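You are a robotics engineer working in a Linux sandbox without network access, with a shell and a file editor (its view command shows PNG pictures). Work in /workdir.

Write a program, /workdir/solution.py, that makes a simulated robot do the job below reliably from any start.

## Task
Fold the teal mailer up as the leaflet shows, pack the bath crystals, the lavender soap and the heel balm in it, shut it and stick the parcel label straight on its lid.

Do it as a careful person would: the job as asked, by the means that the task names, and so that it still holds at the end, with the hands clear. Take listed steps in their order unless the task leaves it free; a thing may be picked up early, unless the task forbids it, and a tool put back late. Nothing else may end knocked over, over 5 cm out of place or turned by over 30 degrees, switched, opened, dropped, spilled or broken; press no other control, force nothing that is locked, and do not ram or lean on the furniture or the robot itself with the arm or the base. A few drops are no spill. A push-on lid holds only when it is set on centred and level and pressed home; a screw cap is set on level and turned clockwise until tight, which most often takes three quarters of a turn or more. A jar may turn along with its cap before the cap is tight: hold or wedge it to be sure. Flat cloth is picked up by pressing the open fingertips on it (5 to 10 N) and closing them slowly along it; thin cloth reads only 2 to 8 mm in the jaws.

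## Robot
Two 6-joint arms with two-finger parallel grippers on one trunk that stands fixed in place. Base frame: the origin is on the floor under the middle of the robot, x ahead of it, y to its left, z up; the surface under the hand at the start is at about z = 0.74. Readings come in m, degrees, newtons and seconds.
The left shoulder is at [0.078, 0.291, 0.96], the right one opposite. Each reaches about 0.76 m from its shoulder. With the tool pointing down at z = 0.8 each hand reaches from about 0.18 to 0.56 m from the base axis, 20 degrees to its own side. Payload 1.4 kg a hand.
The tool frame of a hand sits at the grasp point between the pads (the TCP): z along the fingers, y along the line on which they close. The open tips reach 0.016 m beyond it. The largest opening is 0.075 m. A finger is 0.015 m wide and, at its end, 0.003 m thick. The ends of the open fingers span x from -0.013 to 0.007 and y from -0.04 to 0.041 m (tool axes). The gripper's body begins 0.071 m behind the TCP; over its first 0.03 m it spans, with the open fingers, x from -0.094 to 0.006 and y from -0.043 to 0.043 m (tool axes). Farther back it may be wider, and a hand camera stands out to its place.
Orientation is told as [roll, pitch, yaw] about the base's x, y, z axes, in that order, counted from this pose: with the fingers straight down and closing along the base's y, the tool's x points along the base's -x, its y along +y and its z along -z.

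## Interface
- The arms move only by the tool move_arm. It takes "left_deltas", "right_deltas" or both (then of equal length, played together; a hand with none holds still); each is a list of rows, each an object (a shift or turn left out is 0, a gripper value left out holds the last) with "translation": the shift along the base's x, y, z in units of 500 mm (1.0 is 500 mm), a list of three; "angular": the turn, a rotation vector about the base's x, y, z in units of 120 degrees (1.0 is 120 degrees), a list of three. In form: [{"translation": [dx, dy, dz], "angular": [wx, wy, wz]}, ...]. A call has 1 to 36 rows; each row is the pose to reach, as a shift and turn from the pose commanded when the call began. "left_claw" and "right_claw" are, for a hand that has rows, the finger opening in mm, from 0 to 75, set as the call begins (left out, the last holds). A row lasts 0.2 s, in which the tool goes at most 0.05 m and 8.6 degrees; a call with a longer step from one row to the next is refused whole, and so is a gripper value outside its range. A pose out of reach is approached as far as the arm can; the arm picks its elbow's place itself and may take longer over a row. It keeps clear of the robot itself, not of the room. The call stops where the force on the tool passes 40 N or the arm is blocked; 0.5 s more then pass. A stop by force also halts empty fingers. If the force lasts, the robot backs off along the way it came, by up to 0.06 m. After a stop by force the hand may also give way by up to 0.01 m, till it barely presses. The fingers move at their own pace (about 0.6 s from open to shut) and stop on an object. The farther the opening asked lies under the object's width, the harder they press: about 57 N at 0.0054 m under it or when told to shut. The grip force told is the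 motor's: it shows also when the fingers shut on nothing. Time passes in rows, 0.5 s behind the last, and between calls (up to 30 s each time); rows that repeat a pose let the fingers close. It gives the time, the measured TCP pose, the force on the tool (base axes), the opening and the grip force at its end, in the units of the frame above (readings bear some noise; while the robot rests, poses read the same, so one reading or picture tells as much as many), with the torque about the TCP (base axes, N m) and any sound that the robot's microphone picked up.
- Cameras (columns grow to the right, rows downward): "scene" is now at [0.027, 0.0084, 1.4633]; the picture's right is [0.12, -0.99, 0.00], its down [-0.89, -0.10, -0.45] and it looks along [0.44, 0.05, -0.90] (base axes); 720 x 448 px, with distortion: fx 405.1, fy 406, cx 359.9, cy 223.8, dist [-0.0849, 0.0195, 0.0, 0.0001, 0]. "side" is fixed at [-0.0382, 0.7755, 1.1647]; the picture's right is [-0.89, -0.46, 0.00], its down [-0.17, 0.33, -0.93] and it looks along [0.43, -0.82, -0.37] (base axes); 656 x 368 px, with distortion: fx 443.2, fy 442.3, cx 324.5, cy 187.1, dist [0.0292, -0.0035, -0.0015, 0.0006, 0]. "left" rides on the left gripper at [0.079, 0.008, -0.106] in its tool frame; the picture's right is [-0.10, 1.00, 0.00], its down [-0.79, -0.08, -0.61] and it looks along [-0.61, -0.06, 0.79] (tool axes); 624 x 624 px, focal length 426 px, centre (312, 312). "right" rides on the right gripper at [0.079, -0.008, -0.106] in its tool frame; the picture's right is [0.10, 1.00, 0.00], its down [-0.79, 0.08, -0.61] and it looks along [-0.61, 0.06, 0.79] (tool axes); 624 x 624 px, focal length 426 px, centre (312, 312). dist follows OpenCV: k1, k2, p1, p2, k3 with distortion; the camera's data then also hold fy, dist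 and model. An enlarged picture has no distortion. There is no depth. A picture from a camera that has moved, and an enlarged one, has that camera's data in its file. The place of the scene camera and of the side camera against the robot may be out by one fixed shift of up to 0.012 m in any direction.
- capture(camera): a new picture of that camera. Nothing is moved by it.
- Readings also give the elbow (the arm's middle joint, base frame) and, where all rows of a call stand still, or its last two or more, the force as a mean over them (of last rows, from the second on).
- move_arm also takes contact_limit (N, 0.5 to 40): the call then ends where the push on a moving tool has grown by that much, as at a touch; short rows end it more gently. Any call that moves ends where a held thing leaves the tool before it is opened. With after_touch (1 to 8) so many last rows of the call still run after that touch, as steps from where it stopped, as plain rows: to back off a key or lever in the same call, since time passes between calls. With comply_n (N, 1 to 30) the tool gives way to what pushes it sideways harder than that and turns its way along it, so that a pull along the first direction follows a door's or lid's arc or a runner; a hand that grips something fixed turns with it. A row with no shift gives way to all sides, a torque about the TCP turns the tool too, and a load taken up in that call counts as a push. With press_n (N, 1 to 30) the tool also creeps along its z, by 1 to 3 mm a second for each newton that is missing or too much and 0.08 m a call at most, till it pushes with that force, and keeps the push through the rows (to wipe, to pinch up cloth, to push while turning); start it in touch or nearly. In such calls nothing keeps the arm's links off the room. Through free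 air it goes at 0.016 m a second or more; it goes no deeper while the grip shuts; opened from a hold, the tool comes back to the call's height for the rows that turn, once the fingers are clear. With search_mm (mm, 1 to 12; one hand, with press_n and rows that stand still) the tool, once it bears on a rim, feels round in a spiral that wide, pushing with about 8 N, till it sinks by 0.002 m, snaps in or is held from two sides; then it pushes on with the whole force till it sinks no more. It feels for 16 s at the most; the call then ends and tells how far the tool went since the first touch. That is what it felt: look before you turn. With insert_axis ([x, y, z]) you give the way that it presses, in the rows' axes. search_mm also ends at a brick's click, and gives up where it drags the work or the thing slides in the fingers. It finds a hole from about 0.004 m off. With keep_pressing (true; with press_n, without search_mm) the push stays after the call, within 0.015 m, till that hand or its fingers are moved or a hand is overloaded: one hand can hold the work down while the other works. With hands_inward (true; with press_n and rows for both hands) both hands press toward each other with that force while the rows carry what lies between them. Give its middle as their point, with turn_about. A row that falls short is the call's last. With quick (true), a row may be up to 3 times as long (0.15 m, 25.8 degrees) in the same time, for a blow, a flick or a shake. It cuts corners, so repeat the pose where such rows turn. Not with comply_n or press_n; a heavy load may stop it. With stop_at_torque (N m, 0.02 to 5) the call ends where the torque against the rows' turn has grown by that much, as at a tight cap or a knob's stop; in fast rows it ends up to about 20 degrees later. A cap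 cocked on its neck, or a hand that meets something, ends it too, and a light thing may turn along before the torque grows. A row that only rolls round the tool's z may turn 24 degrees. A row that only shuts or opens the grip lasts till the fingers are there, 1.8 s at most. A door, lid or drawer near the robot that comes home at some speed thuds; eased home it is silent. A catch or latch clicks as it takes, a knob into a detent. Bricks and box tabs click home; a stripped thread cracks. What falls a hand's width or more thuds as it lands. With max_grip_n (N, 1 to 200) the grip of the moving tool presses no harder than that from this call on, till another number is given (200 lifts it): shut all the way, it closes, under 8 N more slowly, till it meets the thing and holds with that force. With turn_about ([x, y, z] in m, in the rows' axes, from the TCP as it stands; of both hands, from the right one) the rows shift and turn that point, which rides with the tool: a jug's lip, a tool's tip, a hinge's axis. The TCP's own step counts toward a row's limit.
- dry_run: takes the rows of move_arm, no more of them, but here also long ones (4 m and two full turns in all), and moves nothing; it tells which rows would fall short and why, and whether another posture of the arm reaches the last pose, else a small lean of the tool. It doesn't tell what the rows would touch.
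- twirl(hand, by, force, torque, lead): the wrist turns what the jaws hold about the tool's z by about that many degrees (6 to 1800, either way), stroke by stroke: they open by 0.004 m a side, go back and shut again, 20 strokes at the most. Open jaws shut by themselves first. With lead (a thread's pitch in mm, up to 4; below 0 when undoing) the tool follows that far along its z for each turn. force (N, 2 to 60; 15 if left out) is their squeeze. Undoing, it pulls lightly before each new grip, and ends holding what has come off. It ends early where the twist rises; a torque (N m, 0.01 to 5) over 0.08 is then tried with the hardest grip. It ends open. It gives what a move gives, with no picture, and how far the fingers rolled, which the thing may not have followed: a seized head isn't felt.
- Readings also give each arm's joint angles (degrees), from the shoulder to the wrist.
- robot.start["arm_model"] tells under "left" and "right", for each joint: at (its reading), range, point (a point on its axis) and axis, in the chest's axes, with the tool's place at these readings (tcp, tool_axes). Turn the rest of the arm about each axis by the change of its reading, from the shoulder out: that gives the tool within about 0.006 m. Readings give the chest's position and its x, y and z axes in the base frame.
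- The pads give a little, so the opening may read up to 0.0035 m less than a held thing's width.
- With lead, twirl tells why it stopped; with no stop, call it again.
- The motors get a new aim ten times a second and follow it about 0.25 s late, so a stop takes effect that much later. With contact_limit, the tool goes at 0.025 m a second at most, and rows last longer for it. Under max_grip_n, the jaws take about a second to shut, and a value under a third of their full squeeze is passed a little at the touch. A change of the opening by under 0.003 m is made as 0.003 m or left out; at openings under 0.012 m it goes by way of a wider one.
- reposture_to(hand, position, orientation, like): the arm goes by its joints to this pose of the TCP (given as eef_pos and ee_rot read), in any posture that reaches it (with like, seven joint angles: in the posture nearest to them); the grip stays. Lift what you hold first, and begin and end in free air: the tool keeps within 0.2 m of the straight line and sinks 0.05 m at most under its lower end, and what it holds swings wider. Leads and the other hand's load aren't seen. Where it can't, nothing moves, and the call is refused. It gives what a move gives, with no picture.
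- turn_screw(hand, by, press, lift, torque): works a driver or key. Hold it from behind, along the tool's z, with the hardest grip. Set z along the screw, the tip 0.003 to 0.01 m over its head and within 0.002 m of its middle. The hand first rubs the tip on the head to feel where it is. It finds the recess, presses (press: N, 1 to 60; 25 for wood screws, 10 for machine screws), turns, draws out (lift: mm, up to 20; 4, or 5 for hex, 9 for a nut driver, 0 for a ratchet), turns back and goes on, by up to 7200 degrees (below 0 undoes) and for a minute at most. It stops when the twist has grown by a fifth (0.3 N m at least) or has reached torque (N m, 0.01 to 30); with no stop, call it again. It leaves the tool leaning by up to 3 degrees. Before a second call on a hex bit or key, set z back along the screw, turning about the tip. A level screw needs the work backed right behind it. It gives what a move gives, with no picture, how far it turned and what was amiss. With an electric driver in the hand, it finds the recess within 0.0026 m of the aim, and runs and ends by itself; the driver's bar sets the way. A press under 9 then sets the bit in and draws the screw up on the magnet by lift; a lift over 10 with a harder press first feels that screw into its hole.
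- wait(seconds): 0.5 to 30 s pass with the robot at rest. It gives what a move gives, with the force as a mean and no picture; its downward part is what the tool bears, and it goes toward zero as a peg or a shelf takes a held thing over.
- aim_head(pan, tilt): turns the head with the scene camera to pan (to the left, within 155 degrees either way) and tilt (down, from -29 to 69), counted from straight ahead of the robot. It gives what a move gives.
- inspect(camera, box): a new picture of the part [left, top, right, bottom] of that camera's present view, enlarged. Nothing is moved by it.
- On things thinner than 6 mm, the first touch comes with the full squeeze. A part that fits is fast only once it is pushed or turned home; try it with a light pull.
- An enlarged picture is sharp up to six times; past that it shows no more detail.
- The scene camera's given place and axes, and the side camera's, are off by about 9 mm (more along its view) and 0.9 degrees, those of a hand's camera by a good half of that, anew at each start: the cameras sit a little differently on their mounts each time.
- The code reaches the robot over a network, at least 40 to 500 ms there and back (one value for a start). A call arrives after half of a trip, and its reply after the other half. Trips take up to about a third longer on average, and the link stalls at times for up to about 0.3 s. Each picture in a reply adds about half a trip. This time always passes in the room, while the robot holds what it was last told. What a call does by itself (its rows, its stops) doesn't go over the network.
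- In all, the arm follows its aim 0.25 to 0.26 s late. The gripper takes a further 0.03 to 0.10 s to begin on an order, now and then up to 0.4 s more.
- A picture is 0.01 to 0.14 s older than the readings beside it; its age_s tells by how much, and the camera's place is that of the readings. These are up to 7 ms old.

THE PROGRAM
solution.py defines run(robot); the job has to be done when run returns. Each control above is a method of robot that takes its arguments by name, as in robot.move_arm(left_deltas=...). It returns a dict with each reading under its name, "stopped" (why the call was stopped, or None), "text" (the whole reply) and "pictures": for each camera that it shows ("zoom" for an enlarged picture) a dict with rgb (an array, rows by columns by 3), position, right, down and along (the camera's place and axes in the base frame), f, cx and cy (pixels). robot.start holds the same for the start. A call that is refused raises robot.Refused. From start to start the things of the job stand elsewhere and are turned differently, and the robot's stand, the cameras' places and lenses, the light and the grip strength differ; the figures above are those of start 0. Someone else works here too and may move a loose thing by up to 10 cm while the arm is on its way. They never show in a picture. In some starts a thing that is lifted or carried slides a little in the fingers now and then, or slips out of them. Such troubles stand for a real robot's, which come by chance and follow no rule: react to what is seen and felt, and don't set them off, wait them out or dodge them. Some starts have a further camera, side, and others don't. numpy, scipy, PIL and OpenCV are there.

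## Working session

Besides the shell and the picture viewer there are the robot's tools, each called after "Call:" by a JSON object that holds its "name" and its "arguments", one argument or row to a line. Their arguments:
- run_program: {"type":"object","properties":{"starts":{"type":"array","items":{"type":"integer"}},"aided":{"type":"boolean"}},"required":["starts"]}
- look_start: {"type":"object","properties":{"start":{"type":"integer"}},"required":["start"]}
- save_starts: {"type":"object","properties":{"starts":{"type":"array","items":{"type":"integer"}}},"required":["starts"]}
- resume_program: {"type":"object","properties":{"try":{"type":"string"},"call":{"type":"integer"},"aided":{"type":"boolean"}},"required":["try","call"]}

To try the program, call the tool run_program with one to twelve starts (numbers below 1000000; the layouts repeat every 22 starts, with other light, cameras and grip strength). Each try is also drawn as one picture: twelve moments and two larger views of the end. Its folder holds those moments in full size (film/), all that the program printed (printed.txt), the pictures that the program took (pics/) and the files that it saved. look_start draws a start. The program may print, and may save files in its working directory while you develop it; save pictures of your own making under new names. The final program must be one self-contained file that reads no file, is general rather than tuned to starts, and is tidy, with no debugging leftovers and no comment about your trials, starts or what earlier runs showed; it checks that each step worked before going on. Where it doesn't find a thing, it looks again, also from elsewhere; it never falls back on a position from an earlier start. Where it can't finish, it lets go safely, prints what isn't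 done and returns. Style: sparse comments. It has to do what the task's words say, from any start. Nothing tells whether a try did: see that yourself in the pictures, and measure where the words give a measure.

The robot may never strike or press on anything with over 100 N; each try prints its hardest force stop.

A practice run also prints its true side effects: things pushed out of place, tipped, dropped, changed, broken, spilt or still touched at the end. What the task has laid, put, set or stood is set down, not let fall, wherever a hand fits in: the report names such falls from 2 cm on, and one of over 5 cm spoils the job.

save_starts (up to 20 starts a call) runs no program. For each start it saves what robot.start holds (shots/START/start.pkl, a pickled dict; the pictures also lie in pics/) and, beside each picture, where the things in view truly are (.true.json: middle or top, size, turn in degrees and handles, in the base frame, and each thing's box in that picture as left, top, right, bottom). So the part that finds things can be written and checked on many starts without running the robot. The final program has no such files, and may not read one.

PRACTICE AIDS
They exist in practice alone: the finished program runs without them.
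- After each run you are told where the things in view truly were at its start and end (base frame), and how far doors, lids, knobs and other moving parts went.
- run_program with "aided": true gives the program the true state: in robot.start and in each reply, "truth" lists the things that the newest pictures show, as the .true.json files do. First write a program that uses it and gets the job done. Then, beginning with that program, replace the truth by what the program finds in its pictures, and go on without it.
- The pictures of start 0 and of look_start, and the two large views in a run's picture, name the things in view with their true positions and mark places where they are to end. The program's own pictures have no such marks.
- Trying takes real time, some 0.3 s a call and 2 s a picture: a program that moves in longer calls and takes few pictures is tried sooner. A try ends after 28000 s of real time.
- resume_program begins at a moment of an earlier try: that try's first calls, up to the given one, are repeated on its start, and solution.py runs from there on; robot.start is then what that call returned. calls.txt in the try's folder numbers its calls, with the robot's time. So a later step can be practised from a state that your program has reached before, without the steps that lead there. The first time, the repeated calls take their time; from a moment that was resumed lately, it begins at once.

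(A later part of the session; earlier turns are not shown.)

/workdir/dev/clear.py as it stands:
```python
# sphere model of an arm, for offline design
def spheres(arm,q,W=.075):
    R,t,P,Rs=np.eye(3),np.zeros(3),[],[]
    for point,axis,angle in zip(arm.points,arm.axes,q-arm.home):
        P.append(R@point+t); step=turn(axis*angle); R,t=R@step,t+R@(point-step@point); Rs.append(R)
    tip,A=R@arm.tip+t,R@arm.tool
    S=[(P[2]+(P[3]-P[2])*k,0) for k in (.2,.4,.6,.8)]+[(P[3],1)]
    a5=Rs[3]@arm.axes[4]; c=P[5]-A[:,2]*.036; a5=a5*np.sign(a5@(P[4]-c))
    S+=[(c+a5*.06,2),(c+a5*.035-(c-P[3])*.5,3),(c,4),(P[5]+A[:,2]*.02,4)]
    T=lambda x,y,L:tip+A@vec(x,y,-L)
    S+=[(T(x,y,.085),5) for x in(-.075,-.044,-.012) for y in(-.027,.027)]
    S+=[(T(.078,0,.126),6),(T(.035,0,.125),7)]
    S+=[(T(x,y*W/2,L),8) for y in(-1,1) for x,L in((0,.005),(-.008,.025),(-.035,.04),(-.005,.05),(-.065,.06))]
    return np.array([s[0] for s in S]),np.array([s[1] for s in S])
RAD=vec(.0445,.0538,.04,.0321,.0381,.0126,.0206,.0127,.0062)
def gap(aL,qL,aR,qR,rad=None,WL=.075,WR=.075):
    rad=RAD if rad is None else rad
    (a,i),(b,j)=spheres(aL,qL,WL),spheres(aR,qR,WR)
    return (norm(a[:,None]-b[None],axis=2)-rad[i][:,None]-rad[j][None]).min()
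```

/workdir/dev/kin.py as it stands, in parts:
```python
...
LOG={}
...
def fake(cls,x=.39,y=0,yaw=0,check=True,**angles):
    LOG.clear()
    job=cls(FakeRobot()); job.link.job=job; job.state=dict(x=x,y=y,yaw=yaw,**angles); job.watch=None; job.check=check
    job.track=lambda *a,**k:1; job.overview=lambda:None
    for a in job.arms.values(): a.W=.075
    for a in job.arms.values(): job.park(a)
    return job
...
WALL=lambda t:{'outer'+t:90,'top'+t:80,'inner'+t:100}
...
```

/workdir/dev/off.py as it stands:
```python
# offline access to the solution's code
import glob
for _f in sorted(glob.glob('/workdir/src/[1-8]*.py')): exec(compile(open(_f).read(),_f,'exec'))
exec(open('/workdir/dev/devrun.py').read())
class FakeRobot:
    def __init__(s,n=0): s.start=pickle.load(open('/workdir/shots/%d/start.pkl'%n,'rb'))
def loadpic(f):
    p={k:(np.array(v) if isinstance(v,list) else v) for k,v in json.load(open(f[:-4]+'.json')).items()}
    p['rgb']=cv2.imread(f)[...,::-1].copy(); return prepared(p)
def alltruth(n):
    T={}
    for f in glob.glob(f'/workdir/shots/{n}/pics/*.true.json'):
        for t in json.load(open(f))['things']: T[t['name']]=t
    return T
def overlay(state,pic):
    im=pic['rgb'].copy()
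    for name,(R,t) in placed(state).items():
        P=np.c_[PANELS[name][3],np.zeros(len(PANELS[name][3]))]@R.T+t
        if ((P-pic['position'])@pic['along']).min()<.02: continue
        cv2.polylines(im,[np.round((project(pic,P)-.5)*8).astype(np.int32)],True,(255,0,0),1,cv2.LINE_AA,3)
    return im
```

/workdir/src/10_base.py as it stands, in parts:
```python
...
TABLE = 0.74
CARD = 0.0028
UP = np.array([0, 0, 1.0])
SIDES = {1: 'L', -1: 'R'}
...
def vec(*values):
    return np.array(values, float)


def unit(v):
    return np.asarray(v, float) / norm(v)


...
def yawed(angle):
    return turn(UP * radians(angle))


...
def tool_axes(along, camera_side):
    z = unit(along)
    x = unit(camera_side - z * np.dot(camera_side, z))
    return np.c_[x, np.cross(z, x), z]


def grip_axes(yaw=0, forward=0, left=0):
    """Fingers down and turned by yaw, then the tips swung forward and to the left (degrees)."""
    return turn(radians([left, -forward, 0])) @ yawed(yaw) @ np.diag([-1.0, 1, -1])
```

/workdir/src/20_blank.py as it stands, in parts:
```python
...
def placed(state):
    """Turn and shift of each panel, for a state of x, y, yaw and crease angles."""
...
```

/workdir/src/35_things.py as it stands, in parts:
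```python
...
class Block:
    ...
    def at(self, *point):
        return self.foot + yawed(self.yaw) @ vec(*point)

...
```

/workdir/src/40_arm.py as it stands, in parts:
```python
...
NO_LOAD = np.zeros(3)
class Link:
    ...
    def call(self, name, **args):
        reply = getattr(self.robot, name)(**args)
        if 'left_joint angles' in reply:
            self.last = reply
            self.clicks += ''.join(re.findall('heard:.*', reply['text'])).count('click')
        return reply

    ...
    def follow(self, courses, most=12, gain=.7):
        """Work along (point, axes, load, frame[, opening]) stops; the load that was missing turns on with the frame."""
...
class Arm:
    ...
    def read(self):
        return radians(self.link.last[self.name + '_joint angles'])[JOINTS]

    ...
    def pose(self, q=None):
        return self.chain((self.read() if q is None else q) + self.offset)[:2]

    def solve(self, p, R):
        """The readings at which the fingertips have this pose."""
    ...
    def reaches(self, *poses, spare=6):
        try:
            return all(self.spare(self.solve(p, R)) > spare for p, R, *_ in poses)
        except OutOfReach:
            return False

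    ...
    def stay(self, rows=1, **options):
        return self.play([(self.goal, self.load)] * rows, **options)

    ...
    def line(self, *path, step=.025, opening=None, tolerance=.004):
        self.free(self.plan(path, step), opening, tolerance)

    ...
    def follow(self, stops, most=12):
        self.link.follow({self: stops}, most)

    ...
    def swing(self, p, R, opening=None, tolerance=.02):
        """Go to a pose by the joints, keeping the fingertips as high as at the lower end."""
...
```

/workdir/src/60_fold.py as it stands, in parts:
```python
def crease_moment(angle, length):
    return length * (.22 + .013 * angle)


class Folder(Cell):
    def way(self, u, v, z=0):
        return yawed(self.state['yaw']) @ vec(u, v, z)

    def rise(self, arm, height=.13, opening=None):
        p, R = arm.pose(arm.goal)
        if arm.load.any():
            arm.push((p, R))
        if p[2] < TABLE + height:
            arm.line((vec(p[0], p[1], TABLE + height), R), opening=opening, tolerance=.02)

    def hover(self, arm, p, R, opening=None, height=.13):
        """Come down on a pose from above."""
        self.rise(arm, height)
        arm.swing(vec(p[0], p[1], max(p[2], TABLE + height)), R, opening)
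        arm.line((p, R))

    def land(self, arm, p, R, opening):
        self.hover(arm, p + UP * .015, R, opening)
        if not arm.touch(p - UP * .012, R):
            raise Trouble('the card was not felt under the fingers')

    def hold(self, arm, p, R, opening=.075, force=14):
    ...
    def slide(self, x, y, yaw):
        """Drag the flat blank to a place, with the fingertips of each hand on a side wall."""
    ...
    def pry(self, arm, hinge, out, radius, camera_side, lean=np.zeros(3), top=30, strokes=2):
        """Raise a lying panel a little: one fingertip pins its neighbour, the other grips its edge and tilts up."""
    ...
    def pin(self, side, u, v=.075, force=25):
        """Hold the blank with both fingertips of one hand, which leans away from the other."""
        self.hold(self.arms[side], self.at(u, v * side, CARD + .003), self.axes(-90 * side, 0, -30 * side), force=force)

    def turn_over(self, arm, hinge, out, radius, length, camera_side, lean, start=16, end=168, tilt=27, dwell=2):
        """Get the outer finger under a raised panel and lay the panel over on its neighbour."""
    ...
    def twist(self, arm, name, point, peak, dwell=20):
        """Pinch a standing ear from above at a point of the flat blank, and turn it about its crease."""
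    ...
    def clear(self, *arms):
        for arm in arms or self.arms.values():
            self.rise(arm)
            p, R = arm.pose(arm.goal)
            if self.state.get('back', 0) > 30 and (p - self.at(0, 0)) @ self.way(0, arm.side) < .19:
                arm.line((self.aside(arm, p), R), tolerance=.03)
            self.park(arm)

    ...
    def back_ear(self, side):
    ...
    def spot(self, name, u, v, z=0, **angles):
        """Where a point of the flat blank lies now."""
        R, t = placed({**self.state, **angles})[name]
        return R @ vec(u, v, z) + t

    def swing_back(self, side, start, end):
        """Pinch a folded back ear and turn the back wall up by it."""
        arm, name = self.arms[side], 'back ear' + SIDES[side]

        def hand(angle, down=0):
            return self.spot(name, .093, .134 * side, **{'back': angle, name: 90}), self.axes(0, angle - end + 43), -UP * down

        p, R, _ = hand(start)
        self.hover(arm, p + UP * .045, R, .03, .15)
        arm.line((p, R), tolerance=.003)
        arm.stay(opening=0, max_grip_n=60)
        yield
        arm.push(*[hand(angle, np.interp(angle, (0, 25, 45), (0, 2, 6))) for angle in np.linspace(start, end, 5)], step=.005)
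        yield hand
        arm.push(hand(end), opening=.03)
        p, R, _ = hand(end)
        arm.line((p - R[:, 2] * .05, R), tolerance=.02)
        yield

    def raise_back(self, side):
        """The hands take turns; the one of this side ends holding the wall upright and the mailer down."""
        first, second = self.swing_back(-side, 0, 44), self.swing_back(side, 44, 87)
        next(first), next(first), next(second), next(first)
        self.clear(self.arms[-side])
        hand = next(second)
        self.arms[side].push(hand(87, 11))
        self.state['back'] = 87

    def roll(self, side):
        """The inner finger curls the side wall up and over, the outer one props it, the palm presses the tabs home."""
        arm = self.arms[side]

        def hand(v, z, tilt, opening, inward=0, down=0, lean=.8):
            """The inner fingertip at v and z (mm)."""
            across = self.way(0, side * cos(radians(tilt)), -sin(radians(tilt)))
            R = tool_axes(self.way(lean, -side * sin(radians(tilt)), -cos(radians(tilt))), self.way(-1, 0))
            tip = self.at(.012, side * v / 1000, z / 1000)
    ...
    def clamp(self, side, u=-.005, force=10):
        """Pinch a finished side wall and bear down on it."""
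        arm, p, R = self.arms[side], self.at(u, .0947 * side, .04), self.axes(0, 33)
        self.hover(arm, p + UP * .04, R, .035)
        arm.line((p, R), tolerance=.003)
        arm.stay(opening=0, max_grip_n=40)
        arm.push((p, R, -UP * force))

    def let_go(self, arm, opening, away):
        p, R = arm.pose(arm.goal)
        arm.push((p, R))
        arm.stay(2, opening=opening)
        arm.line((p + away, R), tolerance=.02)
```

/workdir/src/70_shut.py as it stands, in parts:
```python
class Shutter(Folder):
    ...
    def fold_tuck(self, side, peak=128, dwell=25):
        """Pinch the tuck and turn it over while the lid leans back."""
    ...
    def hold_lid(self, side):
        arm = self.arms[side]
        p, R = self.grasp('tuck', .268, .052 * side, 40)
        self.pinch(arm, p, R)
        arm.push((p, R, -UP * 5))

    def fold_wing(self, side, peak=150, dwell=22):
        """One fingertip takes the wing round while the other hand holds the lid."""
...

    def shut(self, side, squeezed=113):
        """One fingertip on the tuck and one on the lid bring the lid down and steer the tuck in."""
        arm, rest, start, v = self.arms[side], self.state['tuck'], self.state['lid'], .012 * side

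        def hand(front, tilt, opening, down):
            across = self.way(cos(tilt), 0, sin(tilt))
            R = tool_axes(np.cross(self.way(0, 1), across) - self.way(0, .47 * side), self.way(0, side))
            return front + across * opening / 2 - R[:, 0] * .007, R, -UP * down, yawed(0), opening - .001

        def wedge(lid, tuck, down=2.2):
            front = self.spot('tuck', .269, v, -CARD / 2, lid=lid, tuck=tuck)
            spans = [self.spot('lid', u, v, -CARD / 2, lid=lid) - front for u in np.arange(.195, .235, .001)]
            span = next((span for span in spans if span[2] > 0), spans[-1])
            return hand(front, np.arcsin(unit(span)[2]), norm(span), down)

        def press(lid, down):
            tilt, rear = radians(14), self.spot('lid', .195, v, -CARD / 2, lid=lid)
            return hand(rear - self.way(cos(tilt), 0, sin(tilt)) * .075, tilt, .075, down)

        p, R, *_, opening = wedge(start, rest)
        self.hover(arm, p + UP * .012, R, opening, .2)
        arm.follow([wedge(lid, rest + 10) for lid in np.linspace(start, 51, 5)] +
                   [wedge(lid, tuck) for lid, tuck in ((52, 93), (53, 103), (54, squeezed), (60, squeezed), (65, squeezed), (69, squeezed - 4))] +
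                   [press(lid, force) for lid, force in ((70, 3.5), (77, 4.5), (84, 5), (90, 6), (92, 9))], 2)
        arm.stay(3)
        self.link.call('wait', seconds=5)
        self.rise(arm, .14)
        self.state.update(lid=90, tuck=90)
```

```bash
cd /workdir
python3 - <<'EOF'
s=open('src/70_shut.py').read()
a=s.index("    def shut(self, side")
s=s[:a]+'''    def shut(self, side):
        """One fingertip on the tuck and one on the lid bring the lid down and steer the tuck in."""
        arm, rest, start, v = self.arms[side], self.state['tuck'], self.state['lid'], .008 * side

        def hand(front, tilt, opening, down):
            across = self.way(cos(radians(tilt)), 0, sin(radians(tilt)))
            R = tool_axes(np.cross(self.way(0, 1), across) - self.way(0, .3 * side), self.way(0, side))
            return front + across * opening / 2 - R[:, 0] * .005, R, -UP * down, yawed(0), opening - .001

        def straddle(lid):
            return hand(self.spot('tuck', .2655, v, -CARD / 2, lid=lid, tuck=rest + 6), 0, .045, 1.5)

        def wedge(lid, tuck, tilt, depth=.051, down=2):
            front, (R, t) = self.spot('tuck', .2355 + depth, v, -CARD / 2, lid=lid, tuck=tuck), placed({**self.state, 'lid': lid})['lid']
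            across = self.way(cos(radians(tilt)), 0, sin(radians(tilt)))
            return hand(front, tilt, min(((t - front) @ R[:, 2] - CARD / 2) / (across @ R[:, 2]), .076), down)

        def press(lid, down, tilt=10):
            rear = self.spot('lid', .183, v, -CARD / 2, lid=lid)
            return hand(rear - self.way(cos(radians(tilt)), 0, sin(radians(tilt))) * .076, tilt, .076, down)

        p, R, *_ = straddle(start)
        self.hover(arm, p + UP * .016 + self.way(.003, 0), R, .044, .2)
        arm.follow([straddle(lid) for lid in np.linspace(start + 2, 44, max(int((42 - start) / 6), 1) + 1)] +
                   [wedge(45, rest + 6, -2, .042), wedge(47, rest + 11, -2, .049), wedge(49, 88, 0), wedge(51, 96, 3),
                    wedge(52, 104, 6), wedge(53, 111, 9), wedge(55, 118, 10, .048)] +
                   [wedge(lid, 118, lid - 46, .047, 3) for lid in (58, 61, 64, 67)] +
                   [press(lid, force) for lid, force in ((68, 3), (74, 4), (80, 5), (86, 6), (91, 8), (92, 12))], 2)
        arm.stay(3)
        self.rise(arm, .14)
        self.state.update(lid=91, tuck=89)

    def tilt_lid(self, side, end=46, dwell=20):
        """The rear finger of an open hand leans the lid forward, while the other hand holds the box."""
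        arm, start = self.arms[side], self.state['lid']

        def hand(lid, share=1, gap=0):
            frame = placed({**self.state, 'lid': lid})['lid'][0]
            R = tool_axes(self.way(.25, -.35 * side, -1), self.way(0, side))
            tip = self.spot('lid', .218, .008 * side, -CARD / 2 - gap, lid=lid)
            push = frame[:, 2] * share * crease_moment(max(lid, 0), .175) / .096
            return tip - R[:, 1] * np.sign(R[:, 1] @ self.way(1, 0)) * .0375, R, push, frame

        self.hover(arm, *hand(start, gap=.012)[:2], .075, .22)
        arm.follow([hand(lid) for lid in np.linspace(start, end, 7)[1:]], 3)
        self.link.call('wait', seconds=dwell)
        arm.push(*[hand(end - 24 * k, 1 - k)[:3] for k in (.5, 1)], hand(end - 28, 0, .008)[:3])
        self.rise(arm, .21)
        self.state['lid'] = end - 24
'''
open('src/70_shut.py','w').write(s)
EOF
cat > dev/seq.py <<'EOF'
exec(open('/workdir/dev/kin.py').read())
def sequence(job):
    L,R=job.arms[1],job.arms[-1]; at,way=job.at,job.way; S=job.state
    yield 'slide',lambda:(job.slide(S['x'],S['y'],S['yaw']),job.clear())
    yield 'pry',lambda:(job.pry(L,at(-.059,.06),way(-1,0),.063,way(0,1)),job.clear(L))
    yield 'front',lambda:(job.pin(-1,.052),job.turn_over(L,at(-.059,.05),way(-1,0),.063,.19,way(0,1),way(0,-.3),end=141,dwell=25),S.update(front=85),job.clear())
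    for s in (1,-1):
        yield 'fe%d'%s,lambda:(job.pin(-s,.02,.13),job.twist(job.arms[s],'front ear'+SIDES[s],(-.089,.135*s),152),job.clear())
    for s in (1,-1):
        S['back ear'+SIDES[s]]=16
        yield 'be%d'%s,lambda:job.back_ear(s)
    for s in (1,-1):
        yield 'in%d'%s,lambda:(job.pry(job.arms[s],at(0,.168*s),way(0,s),.0605,way(-1,0),way(.25,0)),job.clear())
    yield 'back',lambda:job.raise_back(-1)
    yield 'rollL',lambda:(job.roll(1),S.update(WALL('L')),job.clear(L),job.let_go(R,.02,UP*.05),job.clear(R))
    yield 'rollR',lambda:(job.clamp(1,.005),job.roll(-1),S.update(WALL('R')),job.clear(R),job.let_go(L,.035,UP*.05),job.clear())
    for s in (1,-1):
        yield 'wing%d'%s,lambda:(job.hold_lid(-s),job.fold_wing(s,141),job.clear(job.arms[s]),job.let_go(job.arms[-s],.04,-job.arms[-s].pose()[1][:,2]*.05),job.clear())
    yield 'tuck',lambda:(job.clamp(-1,-.04),job.fold_tuck(1))
    yield 'tilt',lambda:(job.tilt_lid(1),job.clear(L),job.let_go(R,.035,UP*.05),job.clear())
    yield 'shut',lambda:(job.shut(1),job.clear())
def trial(x,y,yaw=0,watch=None):
    job=fake(Shutter,x,y,yaw,check=False); job.watch=watch; out=[]
    for name,f in sequence(job):
        LOG.update(gap=1,rows=0,calls=0,near={}); job.now=name
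        try: f(); e='' if LOG['gap']>.03 else '%s:gap%.0f'%(name,LOG['gap']*1e3)
        except Trouble as err:
            e=name+':'+str(err).split()[1][0]+'reach'
            for a in job.arms.values(): a.goal=a.solve(vec(.27,.42*a.side,.95),grip_axes()); a.load=NO_LOAD
        if e: out.append(e)
    return '%.2f %.2f %d '%(x,y,yaw)+' '.join(out)
if __name__=='__main__':
    from multiprocessing import Pool
    with Pool(os.cpu_count()) as p:
        for r in p.starmap(trial,[(x,y) for x in (.36,.38,.40,.42) for y in (-.04,0,.04,.08,.12)]): print(r)
EOF
nproc; time python3 dev/seq.py
```

```text
2/workdir/src/10_base.py:30: RuntimeWarning: invalid value encountered in divide
  return np.asarray(v, float) / norm(v)
/workdir/src/10_base.py:30: RuntimeWarning: invalid value encountered in divide
  return np.asarray(v, float) / norm(v)
multiprocessing.pool.RemoteTraceback: 
"""
Traceback (most recent call last):
  File "/workdir/dev/seq.py", line 26, in trial
    try: f(); e='' if LOG['gap']>.03 else '%s:gap%.0f'%(name,LOG['gap']*1e3)
         ~^^
  File "/workdir/dev/seq.py", line 20, in <lambda>
    yield 'tilt',lambda:(job.tilt_lid(1),job.clear(L),job.let_go(R,.035,UP*.05),job.clear())
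                         ~~~~~~~~~~~~^^^
  File "/workdir/src/70_shut.py", line 98, in tilt_lid
    arm, start = self.arms[side], self.state['lid']
                                  ~~~~~~~~~~^^^^^^^
KeyError: 'lid'
"""

The above exception was the direct cause of the following exception:

Traceback (most recent call last):
  File "/workdir/dev/seq.py", line 35, in <module>
    for r in p.starmap(trial,[(x,y) for x in (.36,.38,.40,.42) for y in (-.04,0,.04,.08,.12)]): print(r)
             ~~~~~~~~~^^^^^^^^^^^^^^^^^^^^^^^^^^^^^^^^^^^^^^^^^^^^^^^^^^^^^^^^^^^^^^^^^^^^^^^^
KeyError: 'lid'

real	0m13.583s
user	0m21.796s
sys	0m0.275s
```

```bash
cd /workdir; sed -i "s/job=fake(Shutter,x,y,yaw,check=False);/job=fake(Shutter,x,y,yaw,check=False,lid=0,tuck=0);/" dev/seq.py; time python3 dev/seq.py 2>&1 | grep -v "Warn\|return np"
```

```text
0.36 -0.04 0 back:lreach wing1:rreach wing-1:lreach tuck:lreach tilt:lreach shut:lreach
0.36 0.00 0 back:lreach wing1:rreach wing-1:lreach tuck:lreach tilt:lreach shut:lreach
0.36 0.04 0 tilt:gap-37
0.36 0.08 0 back:rreach wing1:rreach wing-1:lreach tuck:lreach shut:lreach
0.36 0.12 0 be-1:rreach back:rreach wing1:rreach wing-1:lreach tuck:lreach shut:lreach
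0.38 -0.04 0 back:lreach wing1:rreach wing-1:lreach tuck:lreach tilt:lreach shut:lreach
0.38 0.00 0 back:lreach wing1:rreach wing-1:lreach tuck:lreach tilt:lreach shut:lreach
0.38 0.04 0 back:lreach wing1:rreach wing-1:lreach tuck:lreach tilt:lreach shut:lreach
0.38 0.08 0 be-1:rreach back:rreach wing1:rreach wing-1:lreach tuck:lreach shut:lreach
0.38 0.12 0 be-1:rreach back:rreach wing1:rreach wing-1:lreach tuck:lreach shut:lreach
0.40 -0.04 0 back:lreach wing1:rreach wing-1:lreach tuck:lreach tilt:lreach shut:lreach
0.40 0.00 0 back:lreach wing1:rreach wing-1:lreach tuck:lreach tilt:lreach shut:lreach
0.40 0.04 0 back:lreach wing1:rreach wing-1:lreach tuck:lreach tilt:lreach shut:lreach
0.40 0.08 0 be-1:rreach back:lreach wing1:rreach wing-1:lreach tuck:lreach tilt:lreach shut:lreach
0.40 0.12 0 be-1:rreach back:lreach wing1:rreach wing-1:lreach tuck:lreach tilt:lreach shut:lreach
0.42 -0.04 0 pry:lreach be1:lreach back:lreach wing1:rreach wing-1:lreach tuck:lreach tilt:lreach shut:lreach
0.42 0.00 0 back:lreach wing1:rreach wing-1:lreach tuck:lreach tilt:lreach shut:lreach
0.42 0.04 0 be-1:rreach back:lreach wing1:rreach wing-1:lreach tuck:lreach tilt:lreach shut:lreach
0.42 0.08 0 be-1:rreach back:lreach wing1:rreach wing-1:lreach tuck:lreach tilt:lreach shut:lreach
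0.42 0.12 0 be-1:rreach back:lreach wing1:rreach wing-1:lreach tuck:lreach tilt:lreach shut:lreach
real	0m33.637s
user	1m0.171s
sys	0m0.245s
```

```bash
cd /workdir; python3 - <<'EOF'
s=open('src/60_fold.py').read()
a=s.index("    def hover(self"); b=s.index("    def land(")
s=s[:a]+'''    def hover(self, arm, p, R, opening=None, height=.13):
        """Come down on a pose from above, or as steeply as the arm's reach allows."""
        self.rise(arm, height)
        arm.swing(self.above(arm, p, R, height), R, opening)
        arm.line((p, R))

    def above(self, arm, p, R, height):
        top, inward = vec(p[0], p[1], max(p[2], TABLE + height)), unit((arm.points[0] - p) * (1, 1, 0))
        return next((top + inward * k for k in (0, .015, .03, .05) if arm.reaches((top + inward * k, R))), top)

'''+s[b:]
s=s.replace("arm.line((vec(p[0], p[1], TABLE + height), R), opening=opening, tolerance=.02)","arm.line((self.above(arm, p, R, height), R), opening=opening, tolerance=.02)")
a=s.index("    def raise_back("); b=s.index("    def roll(")
s=s[:a]+'''    def raise_back(self, side):
        """The hands take turns; the one of this side ends holding the wall upright and the mailer down."""
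        before = None
        for who, start, end in ((side, 0, 27), (-side, 27, 55), (side, 55, 87)):
            stage = self.swing_back(who, start, end)
            next(stage)
            if before:
                next(before)
                self.clear(self.arms[-who])
            hand, before = next(stage), stage
        self.arms[side].push(hand(87, 11))
        self.state['back'] = 87

'''+s[b:]
s=s.replace("self.hover(arm, p + UP * .045, R, .03, .15)","self.hover(arm, p + UP * .04, R, .03, .13)")
open('src/60_fold.py','w').write(s)
s=open('dev/seq.py').read()
s=s.replace("        if e: out.append(e)","        if e: out.append(e)\n        job.state.update(AFTER.get(name,{}))")
s=s.replace("def trial(","AFTER={'back':{'back':87},'rollL':WALL('L'),'rollR':WALL('R'),'wing1':{'wingL':90},'wing-1':{'wingR':90},'tuck':{'tuck':72,'lid':-15},'tilt':{'lid':22}}\ndef trial(")
s=s.replace("e=name+':'+str(err).split()[1][0]+'reach'","e=name+':'+str(err).split()[1][0]+'(%.0f,%.0f,%.0f)'%tuple((vec(*str(err).split('[')[1][:-1].split())-job.at(0,0))*1e3)")
open('dev/seq.py','w').write(s)
EOF
time python3 dev/seq.py 2>&1 | grep -v "Warn\|return np"
```

```text
0.36 -0.04 0 tilt:gap-28
0.36 0.00 0 tilt:gap-33
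0.36 0.04 0 tilt:gap-37
0.36 0.08 0 wing-1:l(11,161,248) tuck:gap29 tilt:gap-39
0.36 0.12 0 be-1:r(85,-116,13) wing-1:l(72,84,250) tuck:l(72,80,255)
0.38 -0.04 0 wing1:r(-20,-200,248) tuck:l(72,80,255)
0.38 0.00 0 tuck:l(72,80,255)
0.38 0.04 0 wing-1:l(-20,200,248) tuck:l(72,80,255)
0.38 0.08 0 be-1:r(85,-118,16) wing-1:l(11,161,248) tuck:l(57,86,255)
0.38 0.12 0 be-1:r(85,-115,12) wing-1:l(72,84,250) tuck:l(72,80,255)
0.40 -0.04 0 wing1:r(-20,-200,248) tuck:l(58,89,255)
0.40 0.00 0 tuck:l(58,88,255)
0.40 0.04 0 wing-1:l(-20,200,248) tuck:l(57,87,255)
0.40 0.08 0 be-1:r(85,-116,13) wing-1:l(72,84,248) tuck:l(72,80,255)
0.40 0.12 0 be-1:r(85,-114,10) wing1:r(72,-84,248) wing-1:l(72,84,250) tuck:l(72,80,255)
0.42 -0.04 0 pry:l(-86,60,19) be1:l(85,118,15) wing1:r(72,-84,248) tuck:l(72,80,255) shut:l(21,3,187)
0.42 0.00 0 tuck:l(72,80,255)
0.42 0.04 0 be-1:r(85,-118,15) wing-1:l(72,84,248) tuck:l(72,80,255)
0.42 0.08 0 be-1:r(85,-115,12) wing1:r(72,-84,248) wing-1:l(72,84,250) tuck:l(72,80,255)
0.42 0.12 0 be-1:r(85,-113,7) back:r(77,-107,113) wing1:r(60,-93,249) wing-1:l(72,84,250) tuck:l(72,80,255)
real	0m47.571s
user	1m21.700s
sys	0m0.329s
```

```bash
cd /workdir && ls -la . src dev && wc -l src/*.py
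```

```text
.:
total 108
drwxr-xr-x  9 agent agent  4096 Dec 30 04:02 .
drwxr-xr-x 22 root  root   4096 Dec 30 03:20 ..
drwxr-xr-x  2 agent agent  4096 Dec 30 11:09 __pycache__
-rwxr-xr-x  1 agent agent   243 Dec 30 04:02 build.sh
drwxr-xr-x  2 agent agent  4096 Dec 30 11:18 dev
-rw-r--r--  1 agent agent   899 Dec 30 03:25 geo.py
drwxr-xr-x  2 agent agent  4096 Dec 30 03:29 pics
drwxr-xr-x 79 agent agent  4096 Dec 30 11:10 runs
drwxr-xr-x 22 agent agent  4096 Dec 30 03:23 shots
-rw-r--r--  1 agent agent 51201 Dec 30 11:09 solution.py
drwxr-xr-x  2 agent agent  4096 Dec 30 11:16 src
drwxr-xr-x  3 agent agent  4096 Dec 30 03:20 start0
-rw-r--r--  1 agent agent   476 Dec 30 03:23 summ.py

dev:
total 112
drwxr-xr-x 2 agent agent  4096 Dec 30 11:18 .
drwxr-xr-x 9 agent agent  4096 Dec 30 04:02 ..
-rw-r--r-- 1 agent agent 12416 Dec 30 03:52 calres0.pkl
-rw-r--r-- 1 agent agent 12416 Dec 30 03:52 calres19.pkl
-rw-r--r-- 1 agent agent  1133 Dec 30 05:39 clear.py
-rw-r--r-- 1 agent agent  1261 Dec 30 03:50 dbg.py
-rw-r--r-- 1 agent agent  3484 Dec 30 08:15 devrun.py
-rw-r--r-- 1 agent agent  2053 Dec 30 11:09 e.py
-rw-r--r-- 1 agent agent  1113 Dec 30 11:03 ik.py
-rw-r--r-- 1 agent agent  3595 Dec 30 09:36 kin.py
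-rw-r--r-- 1 agent agent  1513 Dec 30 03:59 lay.py
-rw-r--r-- 1 agent agent  6230 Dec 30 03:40 lib0.py
-rw-r--r-- 1 agent agent    76 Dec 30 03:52 load.py
-rw-r--r-- 1 agent agent   693 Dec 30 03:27 mont.py
-rw-r--r-- 1 agent agent   999 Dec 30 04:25 off.py
-rw-r--r-- 1 agent agent  1125 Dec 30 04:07 p.py
-rw-r--r-- 1 agent agent  2557 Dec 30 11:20 seq.py
-rw-r--r-- 1 agent agent   635 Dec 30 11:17 t.py
-rw-r--r-- 1 agent agent  8203 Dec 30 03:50 vis.py

src:
total 76
drwxr-xr-x 2 agent agent  4096 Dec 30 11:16 .
drwxr-xr-x 9 agent agent  4096 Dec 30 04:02 ..
-rw-r--r-- 1 agent agent  1548 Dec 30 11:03 10_base.py
-rw-r--r-- 1 agent agent  3631 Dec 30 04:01 20_blank.py
-rw-r--r-- 1 agent agent  7067 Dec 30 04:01 30_vision.py
-rw-r--r-- 1 agent agent  5573 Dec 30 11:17 35_things.py
-rw-r--r-- 1 agent agent 12109 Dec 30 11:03 40_arm.py
-rw-r--r-- 1 agent agent  4294 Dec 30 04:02 50_cell.py
-rw-r--r-- 1 agent agent 12360 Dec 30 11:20 60_fold.py
-rw-r--r-- 1 agent agent  6325 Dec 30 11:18 70_shut.py
   66 src/10_base.py
   79 src/20_blank.py
  146 src/30_vision.py
  104 src/35_things.py
  251 src/40_arm.py
   94 src/50_cell.py
  243 src/60_fold.py
  112 src/70_shut.py
 1095 total
```

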